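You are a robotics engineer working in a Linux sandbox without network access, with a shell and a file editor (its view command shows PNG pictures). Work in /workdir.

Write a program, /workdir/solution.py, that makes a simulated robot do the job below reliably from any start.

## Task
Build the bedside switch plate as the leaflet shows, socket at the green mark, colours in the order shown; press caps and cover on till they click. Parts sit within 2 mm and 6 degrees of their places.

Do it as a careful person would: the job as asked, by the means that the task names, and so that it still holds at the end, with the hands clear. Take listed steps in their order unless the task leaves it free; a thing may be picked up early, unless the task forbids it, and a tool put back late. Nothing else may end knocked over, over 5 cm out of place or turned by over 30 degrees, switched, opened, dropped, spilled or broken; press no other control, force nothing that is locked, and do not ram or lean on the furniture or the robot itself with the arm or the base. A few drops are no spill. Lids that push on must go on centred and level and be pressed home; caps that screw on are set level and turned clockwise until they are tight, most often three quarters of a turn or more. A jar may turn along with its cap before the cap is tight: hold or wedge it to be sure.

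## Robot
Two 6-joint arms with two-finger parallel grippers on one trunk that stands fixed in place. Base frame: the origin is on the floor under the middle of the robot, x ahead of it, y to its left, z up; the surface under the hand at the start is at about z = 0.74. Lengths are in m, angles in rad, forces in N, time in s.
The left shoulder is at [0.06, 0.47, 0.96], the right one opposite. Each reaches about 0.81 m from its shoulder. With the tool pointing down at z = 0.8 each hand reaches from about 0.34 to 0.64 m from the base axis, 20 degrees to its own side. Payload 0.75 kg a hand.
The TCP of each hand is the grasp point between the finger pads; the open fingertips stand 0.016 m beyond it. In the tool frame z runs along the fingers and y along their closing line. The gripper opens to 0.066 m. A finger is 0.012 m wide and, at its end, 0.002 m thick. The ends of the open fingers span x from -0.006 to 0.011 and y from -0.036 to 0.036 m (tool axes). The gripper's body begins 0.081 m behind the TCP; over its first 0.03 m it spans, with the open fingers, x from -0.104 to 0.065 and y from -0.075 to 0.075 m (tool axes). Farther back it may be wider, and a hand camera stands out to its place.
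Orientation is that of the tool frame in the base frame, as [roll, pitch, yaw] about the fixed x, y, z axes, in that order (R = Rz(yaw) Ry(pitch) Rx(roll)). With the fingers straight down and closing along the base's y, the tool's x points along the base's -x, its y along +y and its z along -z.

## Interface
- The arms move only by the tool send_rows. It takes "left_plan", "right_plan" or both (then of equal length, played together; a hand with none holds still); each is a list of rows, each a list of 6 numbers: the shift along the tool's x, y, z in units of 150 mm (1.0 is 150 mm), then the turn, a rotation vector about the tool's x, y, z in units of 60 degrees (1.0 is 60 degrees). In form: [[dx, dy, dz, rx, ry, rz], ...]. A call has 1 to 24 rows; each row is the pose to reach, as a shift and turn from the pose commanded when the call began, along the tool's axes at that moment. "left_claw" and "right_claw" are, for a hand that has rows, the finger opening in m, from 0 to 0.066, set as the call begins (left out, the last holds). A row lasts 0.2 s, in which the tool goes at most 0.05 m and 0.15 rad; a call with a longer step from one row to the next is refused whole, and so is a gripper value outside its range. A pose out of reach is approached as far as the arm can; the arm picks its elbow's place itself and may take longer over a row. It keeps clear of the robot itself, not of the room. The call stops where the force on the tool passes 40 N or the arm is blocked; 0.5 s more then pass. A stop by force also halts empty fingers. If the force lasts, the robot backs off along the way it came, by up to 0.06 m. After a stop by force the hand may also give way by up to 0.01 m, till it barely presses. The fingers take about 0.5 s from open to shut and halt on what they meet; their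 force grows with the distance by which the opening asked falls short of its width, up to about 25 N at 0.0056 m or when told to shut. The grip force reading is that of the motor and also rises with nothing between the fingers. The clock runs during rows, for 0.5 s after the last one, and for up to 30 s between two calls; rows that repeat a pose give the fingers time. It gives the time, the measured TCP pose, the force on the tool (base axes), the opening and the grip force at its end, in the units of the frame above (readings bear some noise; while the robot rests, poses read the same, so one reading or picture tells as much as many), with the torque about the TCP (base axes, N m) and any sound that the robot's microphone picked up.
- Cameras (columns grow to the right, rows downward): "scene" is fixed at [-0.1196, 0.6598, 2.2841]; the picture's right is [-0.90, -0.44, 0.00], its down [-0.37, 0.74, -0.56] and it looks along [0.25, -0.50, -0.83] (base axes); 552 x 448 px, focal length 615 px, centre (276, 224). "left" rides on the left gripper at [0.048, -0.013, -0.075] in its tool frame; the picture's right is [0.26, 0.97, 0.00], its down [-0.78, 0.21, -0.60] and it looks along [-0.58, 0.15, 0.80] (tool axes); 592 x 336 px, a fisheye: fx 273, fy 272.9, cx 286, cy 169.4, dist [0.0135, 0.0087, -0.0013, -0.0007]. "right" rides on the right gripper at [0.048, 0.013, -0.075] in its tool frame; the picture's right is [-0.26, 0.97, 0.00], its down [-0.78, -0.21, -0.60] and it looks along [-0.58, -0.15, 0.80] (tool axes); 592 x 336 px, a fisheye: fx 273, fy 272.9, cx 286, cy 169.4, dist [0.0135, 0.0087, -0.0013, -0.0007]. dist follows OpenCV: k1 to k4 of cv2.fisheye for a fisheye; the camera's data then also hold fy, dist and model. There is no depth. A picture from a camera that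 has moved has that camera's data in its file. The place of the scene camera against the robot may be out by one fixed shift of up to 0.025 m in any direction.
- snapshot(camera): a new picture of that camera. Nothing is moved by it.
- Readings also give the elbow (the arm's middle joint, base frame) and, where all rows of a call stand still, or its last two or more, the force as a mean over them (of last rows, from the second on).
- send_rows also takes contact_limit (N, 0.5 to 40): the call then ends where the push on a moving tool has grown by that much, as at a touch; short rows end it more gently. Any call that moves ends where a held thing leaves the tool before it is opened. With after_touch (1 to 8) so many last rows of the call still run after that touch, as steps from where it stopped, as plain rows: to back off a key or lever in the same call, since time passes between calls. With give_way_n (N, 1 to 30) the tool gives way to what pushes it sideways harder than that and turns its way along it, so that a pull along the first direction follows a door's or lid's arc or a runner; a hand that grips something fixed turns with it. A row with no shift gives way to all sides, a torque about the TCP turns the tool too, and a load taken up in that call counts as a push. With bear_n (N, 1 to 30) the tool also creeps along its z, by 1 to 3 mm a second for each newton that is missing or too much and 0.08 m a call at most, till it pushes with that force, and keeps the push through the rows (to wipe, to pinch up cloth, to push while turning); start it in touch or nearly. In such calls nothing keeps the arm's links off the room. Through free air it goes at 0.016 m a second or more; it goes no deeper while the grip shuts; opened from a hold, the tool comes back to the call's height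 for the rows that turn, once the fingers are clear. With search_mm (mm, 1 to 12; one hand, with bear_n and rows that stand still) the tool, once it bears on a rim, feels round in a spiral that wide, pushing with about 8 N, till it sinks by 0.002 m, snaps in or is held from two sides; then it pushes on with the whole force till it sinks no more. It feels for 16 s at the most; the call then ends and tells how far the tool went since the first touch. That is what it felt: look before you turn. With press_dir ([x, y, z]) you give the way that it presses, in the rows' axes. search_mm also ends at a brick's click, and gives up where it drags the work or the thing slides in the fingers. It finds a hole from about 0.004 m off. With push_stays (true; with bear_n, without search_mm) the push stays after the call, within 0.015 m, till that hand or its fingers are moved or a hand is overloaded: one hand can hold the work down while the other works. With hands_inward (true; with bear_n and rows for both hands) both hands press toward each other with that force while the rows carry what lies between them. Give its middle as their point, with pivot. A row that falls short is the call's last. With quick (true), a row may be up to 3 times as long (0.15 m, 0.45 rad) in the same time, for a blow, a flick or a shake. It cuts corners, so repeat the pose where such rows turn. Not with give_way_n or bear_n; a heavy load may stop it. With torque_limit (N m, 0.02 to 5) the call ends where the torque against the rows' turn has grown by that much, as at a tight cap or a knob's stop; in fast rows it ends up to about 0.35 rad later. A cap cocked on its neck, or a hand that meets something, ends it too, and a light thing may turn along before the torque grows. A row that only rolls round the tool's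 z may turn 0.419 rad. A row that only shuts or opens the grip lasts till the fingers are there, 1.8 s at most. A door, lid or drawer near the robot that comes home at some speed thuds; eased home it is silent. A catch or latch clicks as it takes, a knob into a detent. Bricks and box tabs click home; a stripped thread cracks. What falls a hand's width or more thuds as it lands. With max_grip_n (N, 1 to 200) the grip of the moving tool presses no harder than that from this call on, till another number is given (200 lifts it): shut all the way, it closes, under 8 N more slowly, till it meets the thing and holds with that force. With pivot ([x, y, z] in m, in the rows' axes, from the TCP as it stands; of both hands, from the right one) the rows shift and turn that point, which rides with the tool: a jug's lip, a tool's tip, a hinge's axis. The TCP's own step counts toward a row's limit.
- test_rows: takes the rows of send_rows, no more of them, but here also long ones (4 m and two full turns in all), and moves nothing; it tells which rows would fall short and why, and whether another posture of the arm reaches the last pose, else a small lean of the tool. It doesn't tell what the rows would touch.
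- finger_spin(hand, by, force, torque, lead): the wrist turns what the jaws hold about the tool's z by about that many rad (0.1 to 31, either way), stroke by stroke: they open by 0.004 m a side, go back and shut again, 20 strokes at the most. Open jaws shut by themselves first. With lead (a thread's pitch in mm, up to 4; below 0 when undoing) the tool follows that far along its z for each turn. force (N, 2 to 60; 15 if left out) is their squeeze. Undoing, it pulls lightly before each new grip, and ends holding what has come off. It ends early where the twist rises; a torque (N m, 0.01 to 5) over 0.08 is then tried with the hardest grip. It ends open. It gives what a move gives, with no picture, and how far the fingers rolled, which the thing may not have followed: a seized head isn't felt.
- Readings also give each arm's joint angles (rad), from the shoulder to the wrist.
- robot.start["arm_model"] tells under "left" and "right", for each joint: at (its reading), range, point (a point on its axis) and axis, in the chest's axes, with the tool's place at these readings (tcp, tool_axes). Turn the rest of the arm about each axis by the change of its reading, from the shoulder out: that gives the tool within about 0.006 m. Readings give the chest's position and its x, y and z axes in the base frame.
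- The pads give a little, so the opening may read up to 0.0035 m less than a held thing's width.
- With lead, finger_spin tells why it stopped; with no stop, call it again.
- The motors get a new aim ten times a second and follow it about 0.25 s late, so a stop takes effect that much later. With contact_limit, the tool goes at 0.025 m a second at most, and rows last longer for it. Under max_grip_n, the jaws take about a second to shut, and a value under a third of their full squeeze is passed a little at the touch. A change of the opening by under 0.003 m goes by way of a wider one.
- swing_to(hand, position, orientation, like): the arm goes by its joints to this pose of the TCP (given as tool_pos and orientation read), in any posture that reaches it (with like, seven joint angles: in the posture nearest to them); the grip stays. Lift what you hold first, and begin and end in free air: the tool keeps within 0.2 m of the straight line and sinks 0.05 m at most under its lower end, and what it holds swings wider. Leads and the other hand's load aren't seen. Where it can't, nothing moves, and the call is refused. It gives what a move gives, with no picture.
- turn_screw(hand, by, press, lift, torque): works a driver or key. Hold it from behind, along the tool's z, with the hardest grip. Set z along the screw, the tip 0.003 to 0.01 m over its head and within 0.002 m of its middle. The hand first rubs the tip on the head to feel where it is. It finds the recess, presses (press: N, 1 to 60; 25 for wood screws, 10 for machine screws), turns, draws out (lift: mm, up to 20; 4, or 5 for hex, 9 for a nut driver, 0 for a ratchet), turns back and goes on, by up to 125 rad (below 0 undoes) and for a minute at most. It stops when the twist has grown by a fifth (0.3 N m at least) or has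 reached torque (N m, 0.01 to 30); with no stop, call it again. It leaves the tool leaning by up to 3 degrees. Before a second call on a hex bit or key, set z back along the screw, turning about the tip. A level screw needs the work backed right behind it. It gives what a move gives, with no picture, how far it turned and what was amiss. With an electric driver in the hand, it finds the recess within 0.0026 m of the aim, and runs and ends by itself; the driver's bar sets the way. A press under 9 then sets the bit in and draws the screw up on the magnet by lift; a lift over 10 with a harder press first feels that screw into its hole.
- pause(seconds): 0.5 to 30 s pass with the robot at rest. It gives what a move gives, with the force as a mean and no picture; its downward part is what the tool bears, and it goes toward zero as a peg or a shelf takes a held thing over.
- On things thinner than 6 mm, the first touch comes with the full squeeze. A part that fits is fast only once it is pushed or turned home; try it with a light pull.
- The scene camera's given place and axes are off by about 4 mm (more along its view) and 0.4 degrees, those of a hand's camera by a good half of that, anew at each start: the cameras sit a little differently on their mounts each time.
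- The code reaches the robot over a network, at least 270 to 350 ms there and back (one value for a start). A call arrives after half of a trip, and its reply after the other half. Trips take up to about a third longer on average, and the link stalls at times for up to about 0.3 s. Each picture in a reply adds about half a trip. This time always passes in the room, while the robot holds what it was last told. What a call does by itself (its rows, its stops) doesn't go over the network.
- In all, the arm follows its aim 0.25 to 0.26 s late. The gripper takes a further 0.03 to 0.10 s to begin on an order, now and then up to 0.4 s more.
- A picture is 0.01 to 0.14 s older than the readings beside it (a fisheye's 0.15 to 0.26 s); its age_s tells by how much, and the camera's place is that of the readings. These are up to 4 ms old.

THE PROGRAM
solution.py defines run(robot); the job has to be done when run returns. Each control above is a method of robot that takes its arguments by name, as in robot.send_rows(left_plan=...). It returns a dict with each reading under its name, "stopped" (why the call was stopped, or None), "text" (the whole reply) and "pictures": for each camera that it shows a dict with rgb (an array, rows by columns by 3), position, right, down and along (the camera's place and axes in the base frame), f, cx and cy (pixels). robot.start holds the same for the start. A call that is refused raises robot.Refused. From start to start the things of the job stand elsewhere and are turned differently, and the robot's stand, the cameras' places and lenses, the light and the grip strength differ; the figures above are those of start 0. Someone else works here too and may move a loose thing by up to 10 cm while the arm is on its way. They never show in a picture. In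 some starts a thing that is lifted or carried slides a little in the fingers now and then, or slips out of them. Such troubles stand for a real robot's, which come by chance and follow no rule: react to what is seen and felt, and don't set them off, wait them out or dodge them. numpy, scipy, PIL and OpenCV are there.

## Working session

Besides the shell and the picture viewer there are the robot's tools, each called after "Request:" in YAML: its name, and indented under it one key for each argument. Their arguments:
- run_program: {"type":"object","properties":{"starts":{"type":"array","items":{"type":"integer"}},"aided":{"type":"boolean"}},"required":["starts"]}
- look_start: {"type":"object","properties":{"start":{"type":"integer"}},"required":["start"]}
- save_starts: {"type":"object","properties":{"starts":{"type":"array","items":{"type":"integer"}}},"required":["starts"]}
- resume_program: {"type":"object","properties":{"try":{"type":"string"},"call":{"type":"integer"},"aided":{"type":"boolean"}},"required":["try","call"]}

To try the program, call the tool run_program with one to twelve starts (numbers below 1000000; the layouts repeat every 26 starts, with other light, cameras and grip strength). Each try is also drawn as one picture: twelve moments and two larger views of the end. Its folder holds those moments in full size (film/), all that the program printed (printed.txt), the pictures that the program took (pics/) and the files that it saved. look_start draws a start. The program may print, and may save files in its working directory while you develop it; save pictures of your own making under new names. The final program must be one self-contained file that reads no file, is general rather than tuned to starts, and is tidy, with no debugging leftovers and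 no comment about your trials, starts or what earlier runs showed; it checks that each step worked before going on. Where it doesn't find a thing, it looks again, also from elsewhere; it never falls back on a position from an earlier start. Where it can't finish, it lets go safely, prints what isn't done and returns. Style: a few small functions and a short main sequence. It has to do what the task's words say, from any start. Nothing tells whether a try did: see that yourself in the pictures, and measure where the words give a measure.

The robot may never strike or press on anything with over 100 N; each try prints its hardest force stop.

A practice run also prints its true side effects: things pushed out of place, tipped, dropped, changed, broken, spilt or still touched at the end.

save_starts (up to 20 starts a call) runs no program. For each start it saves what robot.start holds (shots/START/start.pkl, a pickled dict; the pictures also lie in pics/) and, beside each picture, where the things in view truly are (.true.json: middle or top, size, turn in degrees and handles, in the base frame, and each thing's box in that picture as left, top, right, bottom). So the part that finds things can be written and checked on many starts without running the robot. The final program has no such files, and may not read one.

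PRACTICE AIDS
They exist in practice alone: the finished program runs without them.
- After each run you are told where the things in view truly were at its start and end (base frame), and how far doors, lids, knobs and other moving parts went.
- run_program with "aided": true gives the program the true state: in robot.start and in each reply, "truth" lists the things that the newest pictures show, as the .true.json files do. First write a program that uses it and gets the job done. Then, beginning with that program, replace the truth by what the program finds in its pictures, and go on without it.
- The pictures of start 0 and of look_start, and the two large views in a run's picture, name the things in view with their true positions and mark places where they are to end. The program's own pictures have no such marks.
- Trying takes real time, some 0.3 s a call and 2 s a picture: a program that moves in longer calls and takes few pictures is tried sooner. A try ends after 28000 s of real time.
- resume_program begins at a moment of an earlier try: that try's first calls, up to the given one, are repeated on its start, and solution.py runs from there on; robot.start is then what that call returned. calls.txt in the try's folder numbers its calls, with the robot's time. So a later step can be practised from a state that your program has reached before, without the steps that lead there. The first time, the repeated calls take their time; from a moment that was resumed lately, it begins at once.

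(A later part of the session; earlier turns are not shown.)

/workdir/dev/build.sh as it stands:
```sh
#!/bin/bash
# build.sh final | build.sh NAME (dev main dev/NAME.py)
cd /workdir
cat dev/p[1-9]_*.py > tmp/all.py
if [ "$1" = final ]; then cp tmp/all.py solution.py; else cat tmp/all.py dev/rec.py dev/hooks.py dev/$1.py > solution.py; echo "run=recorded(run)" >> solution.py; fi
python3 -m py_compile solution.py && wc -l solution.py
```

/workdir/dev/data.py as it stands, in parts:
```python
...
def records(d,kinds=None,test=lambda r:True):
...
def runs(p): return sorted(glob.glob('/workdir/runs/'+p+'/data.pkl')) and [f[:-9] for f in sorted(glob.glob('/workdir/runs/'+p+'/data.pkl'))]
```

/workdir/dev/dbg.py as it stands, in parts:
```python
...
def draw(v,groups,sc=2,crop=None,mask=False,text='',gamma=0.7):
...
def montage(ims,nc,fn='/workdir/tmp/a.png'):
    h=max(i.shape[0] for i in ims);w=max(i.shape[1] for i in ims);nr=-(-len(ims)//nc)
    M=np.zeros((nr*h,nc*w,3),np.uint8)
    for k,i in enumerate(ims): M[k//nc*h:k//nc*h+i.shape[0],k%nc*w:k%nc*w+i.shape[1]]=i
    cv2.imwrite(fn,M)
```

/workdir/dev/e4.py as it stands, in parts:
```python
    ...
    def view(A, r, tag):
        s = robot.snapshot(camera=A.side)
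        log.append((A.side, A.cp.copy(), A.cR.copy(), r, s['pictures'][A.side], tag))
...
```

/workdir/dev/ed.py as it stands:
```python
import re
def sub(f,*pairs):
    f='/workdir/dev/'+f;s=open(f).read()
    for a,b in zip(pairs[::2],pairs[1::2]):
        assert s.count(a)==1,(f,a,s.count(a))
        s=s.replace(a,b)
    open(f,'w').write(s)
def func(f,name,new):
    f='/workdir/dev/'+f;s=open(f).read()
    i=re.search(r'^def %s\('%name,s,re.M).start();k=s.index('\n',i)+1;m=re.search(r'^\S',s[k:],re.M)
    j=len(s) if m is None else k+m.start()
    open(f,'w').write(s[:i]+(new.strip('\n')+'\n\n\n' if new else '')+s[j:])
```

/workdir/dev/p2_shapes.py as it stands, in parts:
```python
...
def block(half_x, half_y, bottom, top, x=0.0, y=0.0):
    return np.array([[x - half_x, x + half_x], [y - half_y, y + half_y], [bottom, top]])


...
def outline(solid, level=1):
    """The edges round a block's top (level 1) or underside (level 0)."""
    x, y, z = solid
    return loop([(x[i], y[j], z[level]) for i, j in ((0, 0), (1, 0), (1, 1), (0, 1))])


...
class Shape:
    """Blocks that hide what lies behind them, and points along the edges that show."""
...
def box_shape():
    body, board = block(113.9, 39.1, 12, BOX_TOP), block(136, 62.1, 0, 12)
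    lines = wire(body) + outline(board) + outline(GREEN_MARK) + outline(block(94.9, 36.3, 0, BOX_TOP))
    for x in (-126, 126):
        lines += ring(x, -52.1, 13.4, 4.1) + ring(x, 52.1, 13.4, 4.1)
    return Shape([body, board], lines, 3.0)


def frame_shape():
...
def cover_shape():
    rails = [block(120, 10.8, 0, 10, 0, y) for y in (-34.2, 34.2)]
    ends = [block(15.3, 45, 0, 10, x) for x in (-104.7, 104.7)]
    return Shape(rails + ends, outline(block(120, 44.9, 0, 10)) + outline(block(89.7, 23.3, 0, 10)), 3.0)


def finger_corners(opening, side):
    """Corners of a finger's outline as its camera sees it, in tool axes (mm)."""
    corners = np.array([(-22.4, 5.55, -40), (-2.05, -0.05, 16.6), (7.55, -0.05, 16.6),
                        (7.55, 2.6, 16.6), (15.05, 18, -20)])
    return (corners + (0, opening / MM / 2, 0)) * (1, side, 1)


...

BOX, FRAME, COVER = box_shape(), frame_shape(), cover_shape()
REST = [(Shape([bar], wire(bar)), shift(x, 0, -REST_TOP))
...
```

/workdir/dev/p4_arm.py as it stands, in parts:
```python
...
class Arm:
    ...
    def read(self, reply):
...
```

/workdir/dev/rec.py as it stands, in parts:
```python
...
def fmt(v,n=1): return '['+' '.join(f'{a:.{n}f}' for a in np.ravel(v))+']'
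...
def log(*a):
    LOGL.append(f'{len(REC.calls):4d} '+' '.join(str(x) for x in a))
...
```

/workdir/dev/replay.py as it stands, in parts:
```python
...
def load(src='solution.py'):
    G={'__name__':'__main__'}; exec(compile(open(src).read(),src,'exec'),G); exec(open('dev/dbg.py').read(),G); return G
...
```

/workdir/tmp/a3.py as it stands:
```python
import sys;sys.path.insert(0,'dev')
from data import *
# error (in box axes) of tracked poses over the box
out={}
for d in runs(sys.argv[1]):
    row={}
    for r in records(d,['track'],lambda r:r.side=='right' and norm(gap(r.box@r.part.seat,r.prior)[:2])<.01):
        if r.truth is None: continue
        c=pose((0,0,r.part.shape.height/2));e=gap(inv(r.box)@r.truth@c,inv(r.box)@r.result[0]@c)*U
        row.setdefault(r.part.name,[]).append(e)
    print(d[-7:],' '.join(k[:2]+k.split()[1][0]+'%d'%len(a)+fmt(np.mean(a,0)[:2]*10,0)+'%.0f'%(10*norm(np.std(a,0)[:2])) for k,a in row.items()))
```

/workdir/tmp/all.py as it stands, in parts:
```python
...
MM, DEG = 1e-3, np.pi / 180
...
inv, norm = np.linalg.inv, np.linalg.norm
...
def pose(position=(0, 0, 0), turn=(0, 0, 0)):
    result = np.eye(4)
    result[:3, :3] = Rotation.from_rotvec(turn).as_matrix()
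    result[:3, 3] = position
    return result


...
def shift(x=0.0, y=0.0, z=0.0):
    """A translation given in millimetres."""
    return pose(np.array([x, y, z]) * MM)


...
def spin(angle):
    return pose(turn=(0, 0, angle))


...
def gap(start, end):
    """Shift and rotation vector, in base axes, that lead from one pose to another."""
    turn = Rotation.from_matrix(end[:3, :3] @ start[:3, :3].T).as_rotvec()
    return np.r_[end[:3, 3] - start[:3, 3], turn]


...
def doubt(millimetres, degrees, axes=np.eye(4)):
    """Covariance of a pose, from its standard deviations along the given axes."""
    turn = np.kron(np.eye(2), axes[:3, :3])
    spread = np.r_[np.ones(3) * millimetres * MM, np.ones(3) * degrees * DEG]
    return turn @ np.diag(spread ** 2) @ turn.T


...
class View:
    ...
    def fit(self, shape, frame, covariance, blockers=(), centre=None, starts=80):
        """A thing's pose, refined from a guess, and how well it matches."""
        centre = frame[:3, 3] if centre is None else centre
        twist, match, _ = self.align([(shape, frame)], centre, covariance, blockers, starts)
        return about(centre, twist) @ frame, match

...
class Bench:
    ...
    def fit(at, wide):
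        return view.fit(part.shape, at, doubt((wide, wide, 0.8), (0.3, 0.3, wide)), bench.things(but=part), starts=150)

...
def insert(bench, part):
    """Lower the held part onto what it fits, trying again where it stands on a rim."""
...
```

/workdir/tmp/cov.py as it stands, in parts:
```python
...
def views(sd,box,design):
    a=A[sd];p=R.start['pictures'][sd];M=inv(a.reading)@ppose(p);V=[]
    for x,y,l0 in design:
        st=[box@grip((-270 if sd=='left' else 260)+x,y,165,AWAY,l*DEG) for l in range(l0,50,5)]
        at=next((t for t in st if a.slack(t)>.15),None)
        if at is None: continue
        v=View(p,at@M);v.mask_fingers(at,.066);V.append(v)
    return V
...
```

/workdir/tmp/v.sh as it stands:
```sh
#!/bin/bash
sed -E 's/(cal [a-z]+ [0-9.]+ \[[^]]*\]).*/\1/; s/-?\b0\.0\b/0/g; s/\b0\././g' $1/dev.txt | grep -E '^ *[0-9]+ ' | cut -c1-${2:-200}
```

```bash
cd /workdir; r(){ echo "== $1"; tmp/v.sh runs/014_start$1 ${4:-125} | awk -v a=$2 -v b=$3 '$1>=a && $1<=b' | grep -v ' cal '; }; r 38 139 148; r 38 293 318; r 39 357 364; r 39 452 458; r 39 513 517; r 40 388 401
```

```text
== 38
 139 move r [526.6 -143.1 853.0] miss [-.9 -.1 1.5 .1 0 .2] F [3 1 -8] o28.8
 140 track .79 [.3 .2 0 .1 -.3 .1]
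 141 move r [526.5 -143.0 845.1] miss [-.2 0 -2.6 -.2 .1 .2] F [0 -0 4] o28.8
 142 track .79 [-.2 0 -.2 0 0 0]
 143 move r [526.5 -143.2 834.8] miss [.5 1.0 -.9 -.1 .1 .1] F [2 2 5] o28.8
 144 move r [527.1 -142.2 811.8] miss [.6 0 4.8 .2 -.2 -.2] F [10 7 14] o28.8
 146 move r [526.9 -142.6 848.7] miss [1.3 -1.3 .1 .1 .4 0] F [-1 -0 -8] o37.8
 148 TROUBLE it does not sit in its place
 148 check_seated .83 [-.1 .9 6.7 .2 2.5 -.6]
 148 NOTE recover
== 38
 293 check_seated .78 [.4 -.2 1.1 .1 -.3 0]
 293 PICK switch module left [308 146 740 0 0 -63] z [.443 .230 -.866] 21.800000000000004
 294 move l [278.8 130.4 824.6] miss [-.5 2.5 -1.5 .4 .7 .2] F [-4 12 5] o65.9
 295 locate .70 [-1.5 1.3 -.8 .3 .2 1.7]
 296 move l [294.9 139.6 793.5] miss [0 -2.6 2.2 -.5 -.1 .4] F [-1 -0 5] o31.0
 297 locate .72 [-.3 .2 .3 .2 -.1 -.5]
 298 move l [303.5 145.0 776.5] miss [1.9 -6.4 8.8 -.9 -.8 -.4] F [-4 0 15] o31.0
 299 TROUBLE the fingers did not close on it
 299 NOTE recover
 301 move l [307.7 138.6 819.9] miss [-1.2 2.0 -1.9 .2 .2 .3] F [1 1 -7] o22.0
 302 PICK switch module left [309 148 739 1 -0 -61] z [.443 .245 -.862] 21.800000000000004
 303 move l [279.2 131.5 824.0] miss [-1.5 2.1 -1.3 -.2 .3 .5] F [1 -2 -9] o65.9
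 304 locate .70 [8.3 3.7 .2 .3 -.1 -.5]
 305 move l [301.6 134.6 793.8] miss [1.2 .2 -.2 0 0 .1] F [-5 12 5] o31.0
 306 locate .72 [-.2 .6 -.1 .1 0 0]
 307 move l [311.0 139.9 776.6] miss [1.3 -6.6 8.8 -1.0 -.7 -.9] F [-5 1 14] o31.3
 308 TROUBLE the fingers did not close on it
 308 NOTE recover
 310 move l [313.8 134.3 819.7] miss [-1.1 1.5 -1.3 .4 .3 .4] F [-0 2 -9] o22.0
 311 PICK switch module left [317 143 739 1 -0 -62] z [.451 .243 -.859] 21.800000000000004
 312 move l [286.2 126.6 823.8] miss [-2.0 .8 -.7 .5 .1 -.2] F [-0 2 -8] o65.9
 313 locate .70 [8.0 3.7 0 0 .1 -.5]
 314 move l [308.9 129.8 793.7] miss [1.9 -1.3 .6 -.4 -.1 -.2] F [-5 11 5] o31.0
 315 locate .72 [-.3 .1 -.3 0 .1 .3]
 316 move l [317.9 134.8 776.3] miss [.6 -3.5 2.1 -.6 -.2 -.3] F [-0 0 5] o31.0
 318 move l [318.5 131.7 789.9] miss [-1.2 -.2 -1.0 .2 0 .7] F [2 -3 -10] o20.5
== 39
 357 move r [484.1 -159.5 836.2] miss [1.0 -1.4 -.9 -.1 .1 -.1] F [1 1 -8] o42.6
 358 track .60 [-.5 -.3 .9 .1 3.0 -.1]
 359 move r [484.4 -159.1 827.0] miss [-.8 -1.8 -2.3 -.3 .2 -.2] F [-18 -15 1] o42.6
 360 track .60 [.4 0 0 0 -.3 -.2]
 361 move r [484.4 -158.8 816.5] miss [-.5 -.8 .3 -.2 0 .2] F [3 1 12] o42.6
 362 TEXT ['heard: snap']
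 362 move r [483.9 -159.6 810.0] miss [.7 .3 6.6 .4 -.5 0] F [10 9 18] o42.6
 363 TEXT ['heard: pop']
 364 move r [484.9 -158.9 849.4] miss [-.9 -.8 -.1 .1 0 .2] F [-0 -1 -9] o51.3
== 39
 452 track .72 [0 0 1.4 0 3.9 0]
 453 move r [482.9 -247.7 826.9] miss [-.5 -.5 .4 .1 .3 -.1] F [-15 -9 1] o42.6
 454 track .75 [-.1 -.3 .3 .1 1.1 0]
 455 move r [483.3 -247.5 815.9] miss [.9 1.2 1.2 0 .2 -.1] F [-15 -8 4] o42.6
 456 TEXT ['heard: snap']
 456 move r [484.2 -246.3 809.4] miss [.4 .4 6.6 .1 -.2 0] F [1 0 16] o42.6
 457 TEXT ['heard: pop']
 458 move r [485.0 -243.7 848.3] miss [-1.8 1.5 .8 .2 .1 .2] F [7 4 -6] o51.7
== 39
 513 track .81 [.2 .2 0 -.1 0 -.1]
 514 move r [449.6 -193.9 828.6] miss [-.1 -.1 -1.6 .3 -.2 .1] F [5 3 4] o21.3
 515 move r [449.6 -194.1 829.5] miss [-.3 .1 -2.5 0 .1 -.1] F [-1 0 -7] o21.3
 516 TEXT ['heard: pop']
 517 move r [446.7 -192.6 859.6] miss [-1.6 -.4 -5.9 -.4 .6 -.1] F [-1 -2 -10] o26.2
== 40
 388 move r [491.2 -214.1 849.5] miss [.2 -.5 -3.5 -.1 .4 .1] F [3 0 -7] o51.3
 388 PICK blue rocker right [597 -578 739 -0 0 -77] z [.030 -.137 -.990] 43.6
 389 move r [594.7 -565.1 813.6] miss [-.3 .4 -.5 -.1 -.4 .1] F [-16 3 3] o66.0
 390 locate .73 [-.7 .1 -.1 .1 .3 .1]
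 391 move r [595.6 -569.4 778.8] miss [6.7 -.2 15.1 -.3 -1.5 .1] F [-18 4 16] o52.2
 392 locate .78 [0 .5 -.8 0 .1 .5]
 393 TEXT ['stops so far: 1, the hardest at 40 N', 'stopped in row 6 (right hand): the force on the tool passed its limit at 
 393 TROUBLE the right arm stopped: stopped in row 6 (right hand): the force on the tool passed its limit at 40 N (the readin
 393 NOTE recover
 394 TEXT ['stops so far: 1, the hardest at 40 N']
 395 TEXT ['stops so far: 1, the hardest at 40 N']
 395 move r [600.3 -575.0 809.8] miss [5.5 .4 12.6 .2 -1.8 -.2] F [-2 -0 -7] o61.9
 396 TEXT ['stops so far: 1, the hardest at 40 N']
 396 PICK blue rocker right [598 -577 738 0 0 -76] z [.032 -.130 -.991] 43.6
 397 TEXT ['stops so far: 1, the hardest at 40 N']
 397 move r [594.9 -564.9 812.8] miss [-2.9 2.2 -7.4 .2 .5 .2] F [0 0 3] o66.0
 398 locate .73 [.6 0 .6 0 0 .1]
 399 TEXT ['stops so far: 1, the hardest at 40 N']
 399 move r [596.1 -570.0 778.7] miss [-2.1 -.9 -5.2 .2 .5 -.1] F [-14 2 4] o52.9
 400 locate .86 [-.3 -.1 0 0 .1 0]
 401 TEXT ['stops so far: 1, the hardest at 40 N']
 401 move r [596.6 -572.4 758.9] miss [1.1 -.7 2.8 -.1 -.4 .1] F [-17 3 8] o52.4
```

```bash
cd /workdir; cat > tmp/a2.py <<'EOF'
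import sys;sys.path.insert(0,'dev')
from data import *
ims=[];sc=float(sys.argv[2]);crop=None if sys.argv[3]=='full' else (160,70,460,336)
for a in sys.argv[4:]:
    s,c=a.split(':');c=int(c)
    r=next(records(f'runs/{sys.argv[1]}_start{s}',None,lambda r:r.call>=c))
    ims.append(draw(r.view,[([(r.part.shape,r.result[0])],[])] if r.part else [],sc,crop,text=f'{r.view.n} {r.kind}',gamma=.5))
montage(ims,int(1500//ims[0].shape[1]))
EOF
python3 tmp/a2.py 014 0.82 full 38:297 38:306 40:390 40:392 40:400 38:148; python3 - <<'EOF'
import pickle
st,c=pickle.load(open('/workdir/runs/014_start40/log.pkl','rb'))
for i in (388,390,392,394,398,400): print(i+1,c[i][2]['right_joint angles'],c[i][2]['right_tool_pos'],c[i][2]['right_contact_force'],c[i][2]['right_elbow'])
EOF
```

```text
389 [-0.124, 0.801, 0.0, 1.162, -0.054, 1.136, -1.874] [0.5969, -0.5472, 0.8116] [-15.7, 3.2, 3.2] [0.3147, -0.5021, 1.1261]
391 [-0.131, 0.85, 0.0, 1.141, -0.058, 1.086, -1.874] [0.6052, -0.552, 0.7917] [-18.4, 4.3, 15.6] [0.3219, -0.505, 1.1128]
393 [-0.141, 0.876, 0.0, 1.159, -0.061, 1.042, -1.887] [0.6026, -0.5581, 0.7724] [-12.2, 0.3, -2.0] [0.3259, -0.5081, 1.1061]
395 [-0.143, 0.798, 0.0, 1.143, -0.044, 1.101, -1.899] [0.609, -0.5568, 0.8202] [-2.1, -0.1, -7.2] [0.3141, -0.5069, 1.1271]
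399 [-0.138, 0.878, 0.0, 1.162, -0.052, 1.07, -1.887] [0.5967, -0.553, 0.771] [-13.5, 1.5, 3.6] [0.3261, -0.5069, 1.106]
401 [-0.141, 0.902, 0.0, 1.154, -0.051, 1.037, -1.892] [0.6004, -0.5555, 0.7592] [-16.6, 3.2, 8.0] [0.3301, -0.508, 1.0991]
```

View /workdir/tmp/a.png

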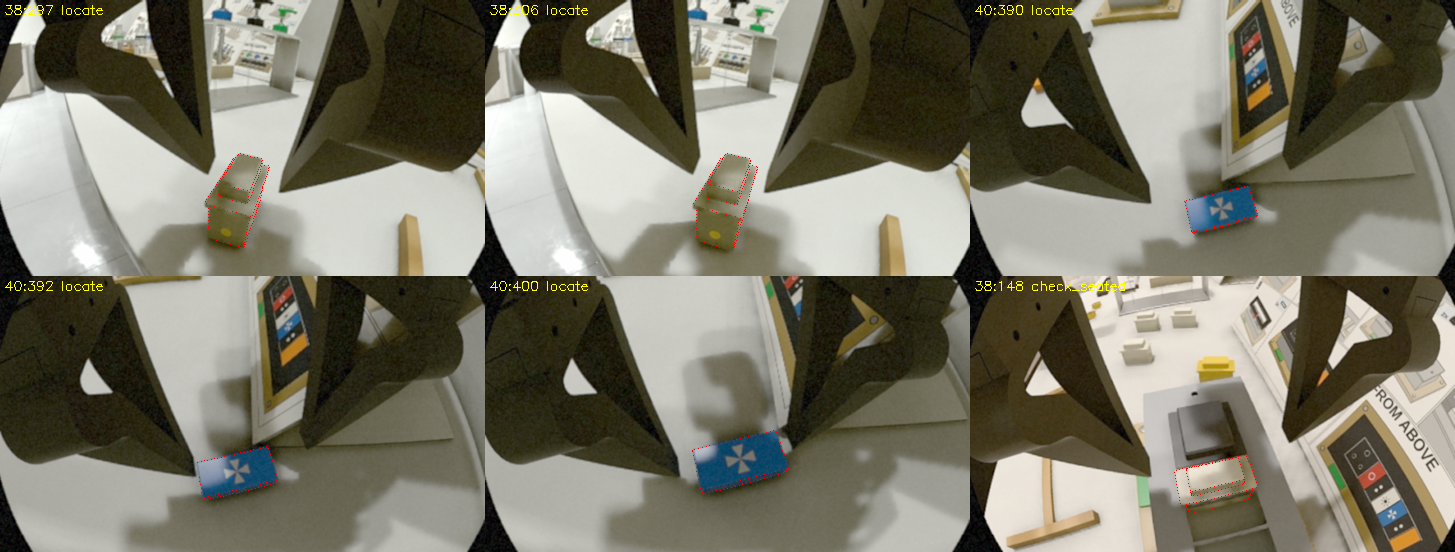

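```bash
cd /workdir; ls runs/014_start40/film; grep -E '^ *39[0-4]' runs/014_start40/calls.txt | cut -c1-100; python3 - <<'EOF'
import cv2,glob
f=sorted(glob.glob('/workdir/runs/014_start40/film/*.png'))
a=cv2.imread('/workdir/runs/014_start40/pics/000_scene.png')
print([cv2.imread(x).shape for x in f[-3:]])
EOF
```

```text
00_0s.png
01_25s.png
02_59s.png
03_114s.png
04_179s.png
05_229s.png
06_317s.png
07_396s.png
08_496s.png
09_619s.png
10_847s.png
11_959s.png
390 783.6 s snapshot
391 786.1 s send_rows
392 786.6 s snapshot
393 788.7 s send_rows
394 790.2 s send_rows
[(400, 640, 3), (400, 640, 3), (400, 640, 3)]
```

View /workdir/runs/014_start40/film.png

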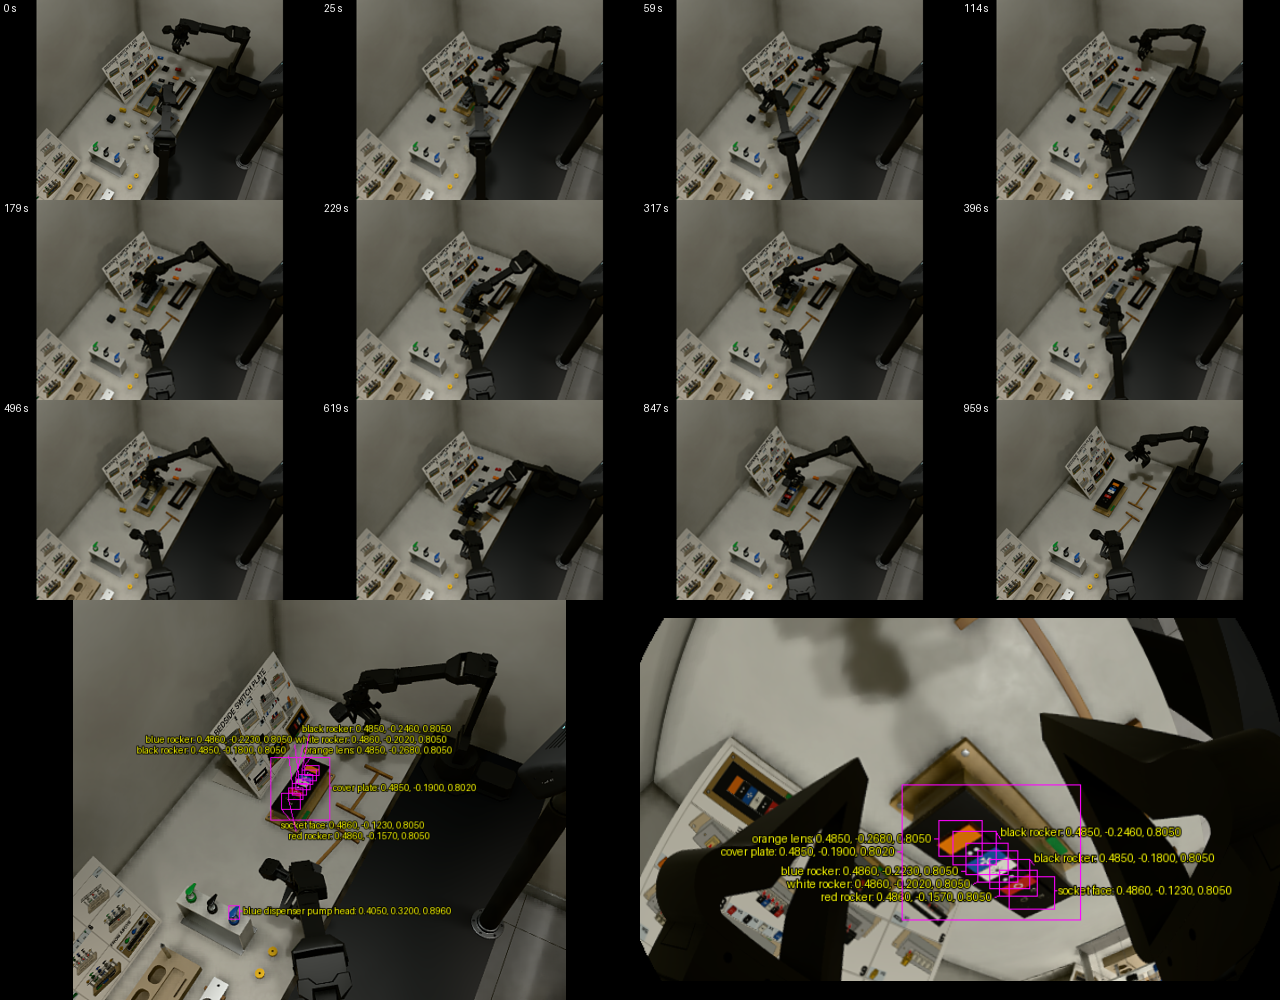

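```bash
cd /workdir; python3 - <<'EOF'
import json,glob
for s in range(20):
    T={}
    for f in glob.glob(f'shots/{s}/pics/*.true.json'):
        d=json.load(open(f));d=d if isinstance(d,list) else d.get('things',d)
        for t in d:
            if 'leaf' in t['name'] or 'stand' in t['name']: T[t['name']]={k:v for k,v in t.items() if k not in('box','name')}
    if s in(0,3,14,9,10): print(s,T)
print({t['name'] for t in d})
EOF
tmp/v.sh runs/014_start44 130 | awk '$1>=436 && $1<=460' | grep -v ' cal '; tmp/v.sh runs/014_start36 130 | grep -A5 'PICK blue'| grep -v ' cal '
```

```text
0 {}
3 {}
9 {}
10 {}
14 {}
{'red rocker', 'wide socket module', 'switch module', 'orange lens', 'black rocker', 'grid frame', 'cover plate', 'white rocker', 'pilot lamp module', 'socket face', 'blue rocker'}
 436 SIGHT blue rocker 70[625 -592 -92]
 436 SURVEY 43s blue roc[625 -592 -92]; black ro[485 -389 -106]; orange l[438 -436 -79]; cover pl[295 -303 -98]
 436 PICK blue rocker right [625 -592 740 -0 -0 -92] z [.173 -.008 -.985] 20.800000000000004
 437 move r [615.1 -591.9 814.5] miss [.7 10.1 -1.5 .1 .2 .3] F [-27 10 4] o65.9
 438 locate .72 [-2.4 -1.7 2.4 .2 .2 .3]
 439 move r [619.4 -589.9 782.4] miss [3.5 8.1 2.2 .1 -.1 .7] F [-24 12 8] o30.0
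 440 locate .78 [-.3 .5 .4 -.1 0 0]
 441 move r [623.4 -589.8 763.1] miss [5.2 7.3 10.7 0 -.9 .3] F [-31 16 15] o30.0
 442 TROUBLE the fingers did not close on it
 442 NOTE recover
 444 move r [631.8 -582.5 809.2] miss [-5.2 .9 -15.0 .3 1.7 -.3] F [-4 3 -9] o8.1
 445 PICK blue rocker right [624 -590 742 0 0 -92] z [-.011 -.404 -.915] 43.6
 446 move r [624.6 -558.4 811.8] miss [-1.5 -2.5 -2.6 -.3 .4 -.1] F [-24 -2 3] o65.9
 447 locate .87 [-9.8 4.1 1.9 -.1 -.2 -1.1]
 448 move r [629.1 -562.7 781.6] miss [-4.0 -9.5 -2.1 0 .1 -1.3] F [-32 2 4] o52.9
 449 locate .87 [.1 -.1 .2 -.1 0 .1]
 449 TROUBLE out of the right arm's reach
 449 NOTE recover
 451 move r [626.5 -571.9 815.0] miss [-2.1 -.6 -8.4 -.1 1.1 .2] F [-5 -0 -7] o62.1
 452 PICK blue rocker right [628 -580 744 -0 0 -93] z [.172 -.009 -.985] 20.800000000000004
 453 move r [618.4 -579.6 819.3] miss [-1.6 -2.8 -9.2 -.2 .6 .2] F [28 -4 -4] o65.9
 454 locate .87 [-.3 -.2 -1.7 0 .1 -.1]
 455 move r [624.3 -579.7 783.1] miss [1.7 1.1 -.6 0 0 -.1] F [-24 4 4] o30.0
 456 locate .66 [0 .1 .1 -.1 .1 .6]
 457 move r [627.8 -579.9 763.5] miss [1.0 -2.3 0 .1 -.4 -.2] F [-20 6 5] o30.0
 459 move r [630.3 -582.4 775.4] miss [-5.1 .5 -9.6 .3 1.6 -.1] F [-4 0 -7] o20.0
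 460 track .75 [-.2 -.8 2.6 -2.3 -.8 -.6]
 367 PICK blue rocker right [579 -570 740 -0 -0 -87] z [.014 -.277 -.961] 43.6
 368 move r [578.0 -547.6 812.0] miss [-1.2 -.1 -1.8 -.2 .3 0] F [-19 1 3] o65.5
 369 locate .86 [.2 -.5 1.3 0 0 .5]
 370 move r [577.9 -557.5 779.6] miss [.4 -.2 3.1 -.2 .2 .3] F [-1 0 7] o52.5
```

```bash
cd /workdir; cat > tmp/l1.py <<'EOF'
import json,cv2,numpy as np,sys
ims=[]
for s in (14,10,3,0,18,12):
    p=json.load(open(f'shots/{s}/pics/000_scene.json'));im=cv2.imread(f'shots/{s}/pics/000_scene.png')
    R=np.array([p['right'],p['down'],p['along']])
    pr=lambda X:(lambda l:l[...,:2]/l[...,2:]*p['f']+(p['cx'],p['cy']))((np.array(X,float)-p['position'])@R.T)
    c=pr((.62,-.25,.82)).astype(int);k=2.5
    o=c-100;im=cv2.resize(cv2.warpAffine(im,np.float32([[1,0,-o[0]],[0,1,-o[1]]]),(200,200)),None,fx=k,fy=k,interpolation=cv2.INTER_CUBIC);im=((im/255)**.7*255).astype(np.uint8)
    for x in (.55,.6,.65,.7):
        for y in np.arange(-.7,.11,.1): cv2.circle(im,tuple(((pr((x,y,.74))-o)*k).astype(int)),2,(0,0,255) if abs(x-.6)<.01 else (255,0,0) if abs(y+.5)>.01 else (0,255,0),-1)
    cv2.putText(im,str(s),(4,14),0,.5,(0,255,255));ims.append(im);print(s,o)
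cv2.imwrite('tmp/a.png',np.vstack([np.hstack(ims[:3]),np.hstack(ims[3:])]))
EOF
python3 tmp/l1.py
```

```text
14 [57 76]
10 [89 78]
3 [78 68]
0 [89 80]
18 [92 72]
12 [106  74]
```

View /workdir/tmp/a.png

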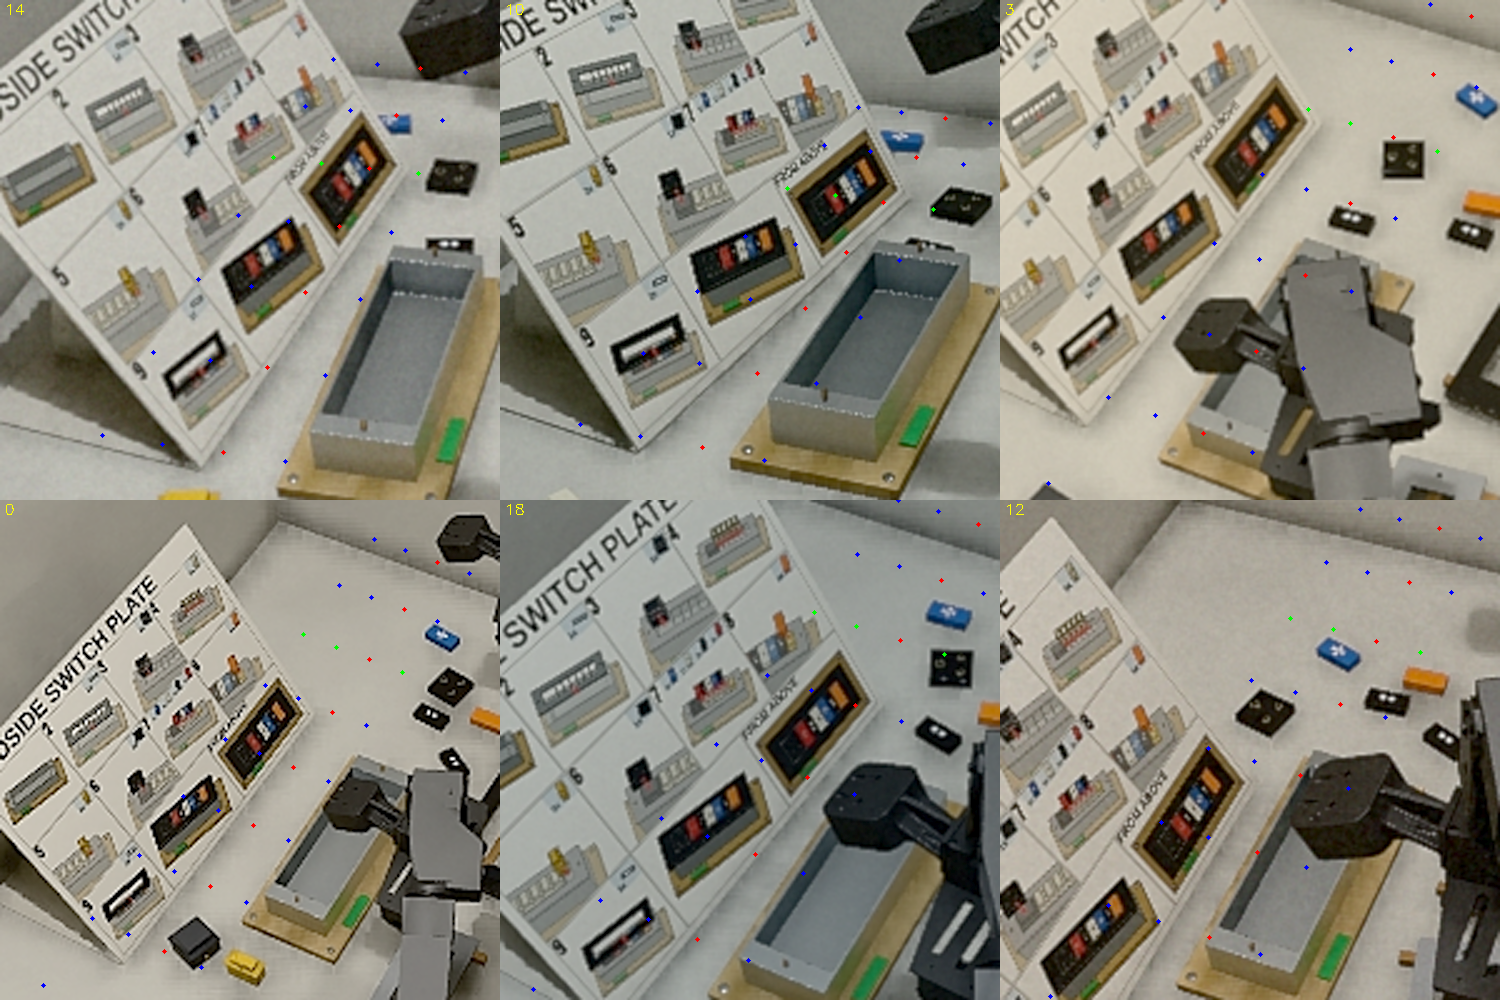

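```bash
cd /workdir; cat > tmp/l2.py <<'EOF'
import json,cv2,numpy as np,sys
p=json.load(open(f'shots/0/pics/000_scene.json'));im=cv2.imread(f'shots/0/pics/000_scene.png')
R=np.array([p['right'],p['down'],p['along']]);C=np.array(p['position'])
ray=lambda u:np.r_[(np.array(u)/2.5+(89,80)-(p['cx'],p['cy']))/p['f'],1]@R
on=lambda u,P,n:C+ray(u)*((P-C)@n)/(ray(u)@n)
a,b=(on(u,np.array([0,0,.74]),np.array([0,0,1.])) for u in ((123,464),(311,213)))
ex=(b-a)/np.linalg.norm(b-a);c=on((186,24),b,ex);ey=(c-b)/np.linalg.norm(c-b)
print(a,b,c,np.linalg.norm(b-a),np.linalg.norm(c-b),np.degrees(np.arcsin(ey[2])))
x,y=np.meshgrid(np.arange(-250,250,.6),np.arange(360,-20,-.6));X=(a+b)/2+(x[...,None]*ex+y[...,None]*ey)/1e3
l=(X-C)@R.T;u=(l[...,:2]/l[...,2:]*p['f']+(p['cx'],p['cy'])).astype(np.float32)
o=cv2.remap(im,u,None,cv2.INTER_CUBIC);cv2.imwrite('tmp/a.png',o)
EOF
python3 tmp/l2.py
```

```text
[0.6339811  0.03598341 0.74      ] [ 0.62402662 -0.38623472  0.74      ] [ 0.7685883  -0.389643    1.00610714] 0.4223354664519034 0.30285756785373574 61.480469595002624
```

View /workdir/tmp/a.png

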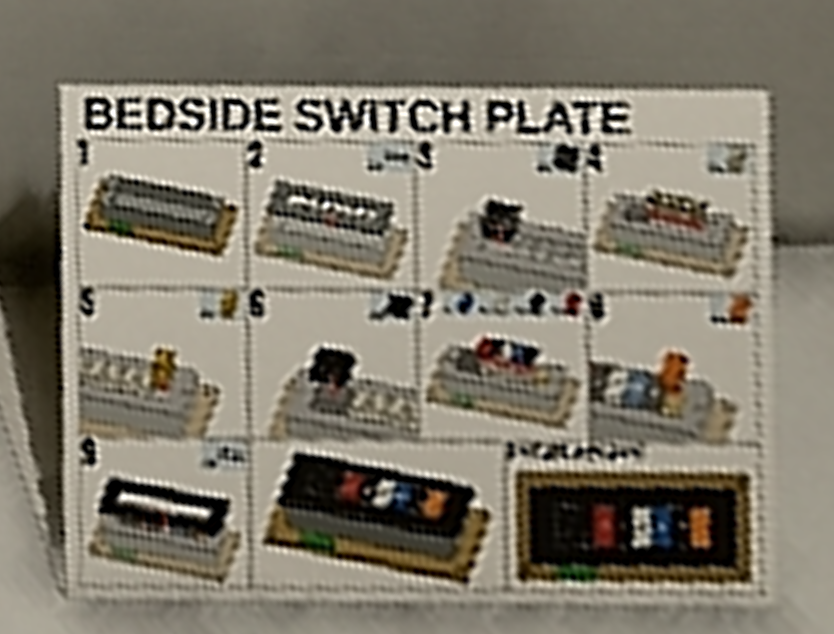

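```bash
cd /workdir; cat > tmp/e.py <<'EOF'
import sys;sys.path.insert(0,'dev')
from ed import *
sub('p2_shapes.py','''def finger_corners(''','''def sheet_shape():
    """The leaflet on its stand, from the middle of its foot."""
    sheet = block(212, 152, -2, 0, 0, 152)
    panels = [block(203.5, 89, 0, 0, 0, 97), block(101.5, 89, 0, 0, 0, 186),
              block(70.5, 33.5, 0, 0, 130.5, 44), block(62.5, 24, 0, 0, 130.5, 44)]
    return Shape([sheet], [line for panel in [sheet] + panels for line in outline(panel)], 6.0)


def finger_corners(''','BOX, FRAME, COVER = box_shape(), frame_shape(), cover_shape()','BOX, FRAME, COVER, SHEET = box_shape(), frame_shape(), cover_shape(), sheet_shape()')
open('/workdir/dev/p5_find.py','a').write('''

def find_sheet(views, box):
    """The leaflet that leans somewhere behind the box, as a list of obstacles."""
    fits = [views[0].fit(SHEET, box @ shift(x, y) @ spin(yaw) @ pose(turn=(62 * DEG, 0, 0)), doubt((9, 9, 1), (0.3, 0.7, 3)))
            for x in range(-120, 121, 20) for y in range(95, 200, 20) for yaw in (-0.1, 0, 0.1)]
    best = [], 0.4
    for frame, _ in sorted(fits, key=lambda fit: -fit[1])[:8]:
        matches = []
        for view in views * 2:
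            frame, match = view.fit(SHEET, frame, doubt((4, 4, 0.5), (0.2, 0.5, 1.5)), [(BOX, box)])
            matches.append(match)
        if np.mean(matches[len(views):]) > best[1]:
            best = [(SHEET, frame)], np.mean(matches[len(views):])
    return best
''')
s=open('/workdir/dev/p5_find.py').read().replace('\n\n\n\n','\n\n\n').replace('\n\n\n\n','\n\n\n');open('/workdir/dev/p5_find.py','w').write(s)
EOF
python3 tmp/e.py; dev/build.sh m3
cat > tmp/l3.py <<'EOF'
import sys;sys.path.insert(0,'dev')
from data import *
import time
ims=[]
for d in [x for p in sys.argv[2:] for x in runs(p)]:
    R=list(records(d,['look'],lambda r:r.i<3));t=time.time()
    V=[R[1].view]
    L,m=find_sheet(V,R[1].box)
    print(d[-11:],'%.2f'%m,L and fmt(gap(np.eye(4),inv(R[1].box)@L[0][1])*U,0),'%ds'%(time.time()-t),flush=True)
    ims.append(draw(V[0],[(L,[])] if L else [],.8,text=d[-2:]))
montage(ims[:6],3,sys.argv[1])
EOF
python3 tmp/l3.py tmp/a.png '014*' & python3 tmp/l3.py tmp/b.png '013*' ; wait
```

```text
1207 solution.py
014_start36 0.85 [68 101 2 61 -5 -8] 3s
/013_start1 0.83 [57 118 2 62 -3 -5] 4s
014_start37 0.85 [97 110 3 62 -1 -1] 3s
013_start10 0.86 [68 101 2 61 -5 -8] 3s
014_start38 0.70 [-107 113 -4 61 0 -1] 3s
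/013_start2 0.73 [97 101 1 62 -1 -2] 3s
014_start39 0.81 [90 114 3 62 -1 -1] 3s
/013_start4 0.86 [119 118 3 62 4 7] 2s
014_start40 0.86 [87 111 -2 61 -3 -6] 3s
/013_start5 0.65 [-108 148 -4 61 2 2] 2s
014_start41 0.82 [90 108 3 62 -3 -5] 2s
/013_start6 0.88 [86 91 3 62 -3 -5] 2s
014_start42 0.72 [76 119 1 62 -5 -9] 2s
/013_start7 0.76 [123 143 2 62 1 1] 2s
/013_start8 0.78 [100 102 1 62 2 3] 2s
014_start43 0.81 [85 133 3 62 3 6] 2s
/013_start9 0.88 [114 125 1 62 4 6] 2s
014_start44 0.79 [117 93 3 61 -2 -4] 2s
014_start45 0.87 [88 113 2 62 -1 -3] 2s
```

View /workdir/tmp/a.png

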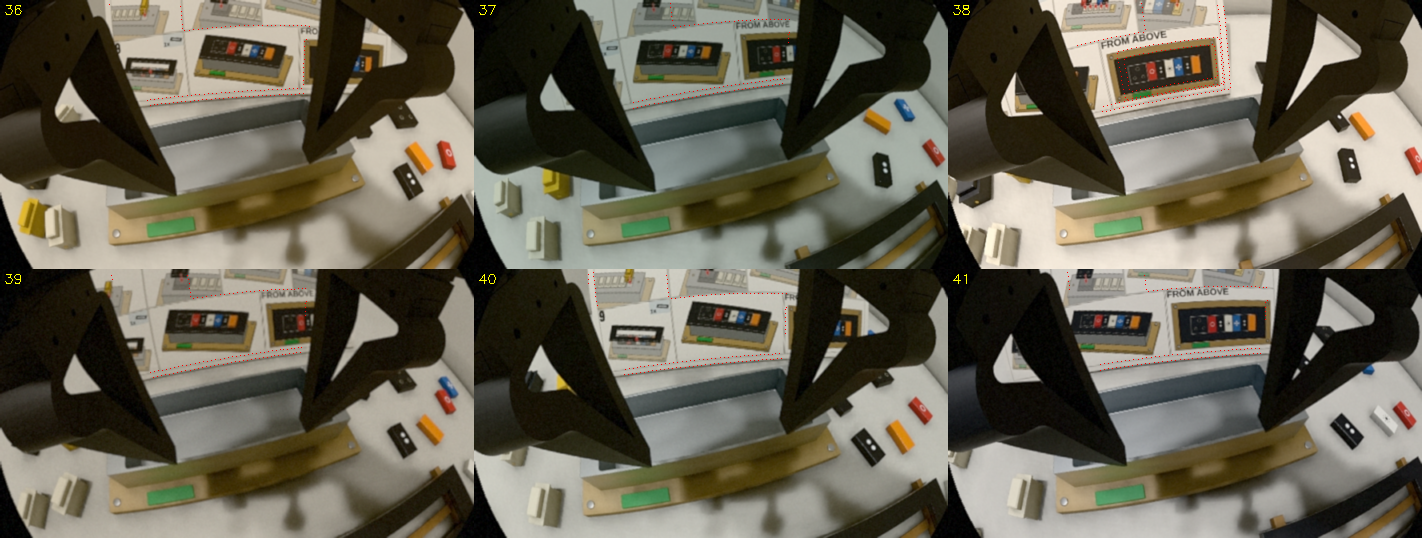

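```bash
cd /workdir; cat > tmp/e.py <<'EOF'
import sys;sys.path.insert(0,'dev')
from ed import *
func('p2_shapes.py','sheet_shape','''
def sheet_shape():
    """The leaflet with its panels and its picture from above, from the middle of its foot."""
    sheet = block(212, 152, -2, 0, 0, 152)
    lines = outline(sheet) + outline(block(70.5, 33.5, 0, 0, 130.5, 44)) + outline(block(62.5, 24, 0, 0, 130.5, 44))
    lines += [((-203, y, 0), (203, y, 0)) for y in (97, 186)] + [((51, 8, 0), (51, 97, 0))]
    lines += [((x, low, 0), (x, 275, 0)) for x, low in ((-203, 8), (-101.5, 8), (0, 97), (101.5, 97), (203, 97))]
    return Shape([sheet], lines, 6.0)
''')
func('p5_find.py','find_sheet','''
def find_sheet(views, box):
    """The leaflet that leans somewhere behind the box, as a list of obstacles."""
    best = [], 0.45
    for x in range(-150, 151, 20):
        guesses = [box @ shift(x, y) @ spin(yaw) @ pose(turn=(62 * DEG, 0, 0))
                   for y in range(95, 180, 20) for yaw in (-0.12, 0, 0.12)]
        frame, match = max((views[0].fit(SHEET, guess, doubt((9, 9, 1), (0.3, 0.7, 3)), [(BOX, box)])
                            for guess in guesses), key=lambda fit: fit[1])
        for view in views:
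            frame, more = view.fit(SHEET, frame, doubt((3, 3, 0.5), (0.2, 0.5, 1)), [(BOX, box)])
            match += more
        if match / (1 + len(views)) > best[1]:
            best = [(SHEET, frame)], match / (1 + len(views))
    return best
''')
EOF
python3 tmp/e.py; dev/build.sh m3
sed -i 's/    V=\[R\[1\].view\]/    V=[R[0].view,R[1].view];V[0].camera=R[1].box@inv(box_in(V[0])[0])@V[0].camera;t=time.time()/' tmp/l3.py
python3 tmp/l3.py tmp/a.png '014*' > tmp/o1 & python3 tmp/l3.py tmp/b.png '013*' ; wait; cat tmp/o1
```

```text
1211 solution.py
/013_start1 0.76 [56 114 2 60 -3 -5] 4s
013_start10 0.76 [70 105 -2 62 -4 -8] 4s
/013_start2 0.65 [-71 118 -1 64 -0 -1] 4s
/013_start4 0.74 [46 107 0 62 4 7] 4s
/013_start5 0.65 [-113 139 -0 61 1 1] 4s
/013_start6 0.70 [86 95 -2 62 -3 -6] 4s
/013_start7 0.71 [22 146 -2 63 2 3] 4s
/013_start8 0.68 [-31 107 -1 63 1 2] 4s
/013_start9 0.80 [119 132 -1 61 3 6] 4s
014_start36 0.76 [70 106 -3 62 -4 -8] 4s
014_start37 0.69 [25 116 -2 63 -0 -1] 4s
014_start38 0.72 [-111 105 1 61 -0 -1] 4s
014_start39 0.68 [31 120 -2 63 -1 -2] 4s
014_start40 0.80 [87 101 2 60 -4 -6] 4s
014_start41 0.68 [-39 130 -2 63 -3 -5] 4s
014_start42 0.69 [73 113 2 60 -6 -10] 4s
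014_start43 0.75 [85 130 1 61 4 6] 4s
014_start44 0.66 [14 106 -2 63 -2 -4] 4s
014_start45 0.71 [-14 131 -2 64 -3 -4] 4s
```

```bash
cd /workdir; r(){ echo "== $1"; tmp/v.sh runs/014_start$1 ${4:-125} | awk -v a=$2 -v b=$3 '$1>=a && $1<=b' | grep -v ' cal '; }; r 42 338 349; r 42 454 465; r 38 128 138|grep track; python3 tmp/a3.py '014*'
```

```text
== 42
 338 move r [481.4 -142.1 837.0] miss [.8 0 -.5 -.1 -.1 .2] F [-4 -5 3] o42.6
 339 track .60 [.1 -.2 .2 .2 .5 0]
 340 move r [481.7 -141.9 828.7] miss [-.1 .3 .5 .2 0 .2] F [-0 -1 4] o42.6
 341 track .55 [.1 -.2 -.1 .1 -.1 0]
 342 move r [482.0 -141.8 818.3] miss [.5 .7 1.9 .2 -.4 .3] F [-4 -3 4] o42.6
 343 move r [482.4 -141.1 811.8] miss [.1 -.4 5.9 .1 -.3 0] F [-0 -1 13] o42.6
 344 move r [482.4 -141.1 807.8] miss [.2 -.1 10.0 .1 -.3 .3] F [-13 -10 13] o42.9
 345 move r [482.4 -141.1 803.8] miss [.5 -.3 13.9 .2 -.5 .2] F [6 4 22] o42.9
 345 TROUBLE it did not click
 349 NOTE recover
== 42
 454 move r [482.0 -203.3 838.1] miss [-2.4 -.3 -3.6 -.4 .5 -.1] F [-7 -6 2] o42.9
 455 track .71 [.2 -.3 .3 -.1 .5 0]
 456 move r [482.2 -203.0 829.7] miss [-.1 .7 .7 .1 .1 0] F [3 3 4] o42.9
 457 track .73 [.1 -.1 -.9 0 0 .2]
 458 move r [482.4 -202.9 820.1] miss [.1 .6 2.1 .1 0 .2] F [3 3 6] o42.9
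 459 move r [482.6 -202.3 813.7] miss [.3 0 8.3 0 -.1 .2] F [-4 -2 13] o42.9
 460 move r [482.6 -202.3 809.7] miss [.5 .2 12.1 -.1 -.2 .3] F [3 4 17] o42.9
 461 move r [482.6 -202.3 805.7] miss [.5 .1 15.7 -.1 -.3 .5] F [1 6 24] o42.9
 461 TROUBLE it did not click
 465 NOTE recover
 131 track .75 [-1.1 0 .4 -.1 1.3 -.3]
 133 track .80 [.1 .4 -.2 0 -1.0 0]
 135 track .79 [0 -.8 -.7 -.2 -.2 -.1]
 137 track .79 [0 0 .8 -.1 .1 0]
start36 grf3[3 3]4 som3[10 -7]14 swm15[-2 -2]9 lam3[-1 -10]8 sof3[-1 -9]4 rer3[-3 -9]4 blr6[-2 -7]5 whr3[-5 -8]4 blr3[-4 -0]4 orl3[-10 -13]5 cop3[-8 -5]3
start37 grf5[9 2]4 som3[2 8]3 swm15[2 5]7 lam3[2 -11]4 sof3[-0 -2]8 rer5[15 -3]5 blr6[-1 -1]5 whr3[-4 -1]4 blr3[-0 -2]3 orl5[6 -4]8 cop3[-2 -5]2
start38 grf3[4 -2]7 som3[-14 -11]2 swm27[-1 -6]9 lam3[-12 -3]2 sof5[-5 -5]5 rer3[-9 -3]3 blr8[-1 3]6 whr3[-2 -8]2 blr3[2 7]6 orl7[5 -7]4 cop5[5 -0]3
start39 grf5[10 2]3 som5[6 -2]4 swm17[4 1]8 lam3[4 -9]4 sof3[-1 -5]7 rer7[14 -8]7 blr10[-1 -8]6 whr3[6 -9]4 blr5[-6 -13]9 orl3[8 -9]3 cop3[-14 -4]6
start40 grf3[12 6]5 som3[7 -12]3 swm17[-1 -5]11 lam5[-9 -8]4 sof3[-3 -6]4 rer3[-1 -7]2 blr10[-14 -9]8 whr3[-3 -5]3 blr3[-6 -2]5 orl7[0 -12]9 cop7[-11 -6]5
start41 grf3[1 4]3 som3[10 2]4 swm12[0 -8]8
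start42 grf3[9 6]3 som3[15 3]4 swm23[8 -5]13 lam3[4 -4]10 sof3[1 11]4 rer16[19 -4]9 blr10[1 -2]9 whr3[6 -11]2 blr6[-5 -7]11 orl7[10 -11]4 cop3[-18 -2]4
start43 grf9[15 10]4 som3[7 -0]1 swm29[8 -9]11 lam5[12 -13]11 sof3[5 -6]4 rer7[11 -11]5 blr6[1 -2]8 whr3[8 -3]5 blr3[14 3]3 orl3[2 4]2 cop3[-7 3]5
start44 grf3[2 9]6 som3[2 -4]4 swm27[15 -10]11 lam3[4 -12]6 sof5[7 3]7 rer3[12 -20]3 blr6[0 -3]4 whr3[0 -12]2 blr3[1 3]5 orl9[8 2]5 cop3[-22 0]5
start45 grf3[11 2]5 som3[8 2]3 swm12[2 4]5
```

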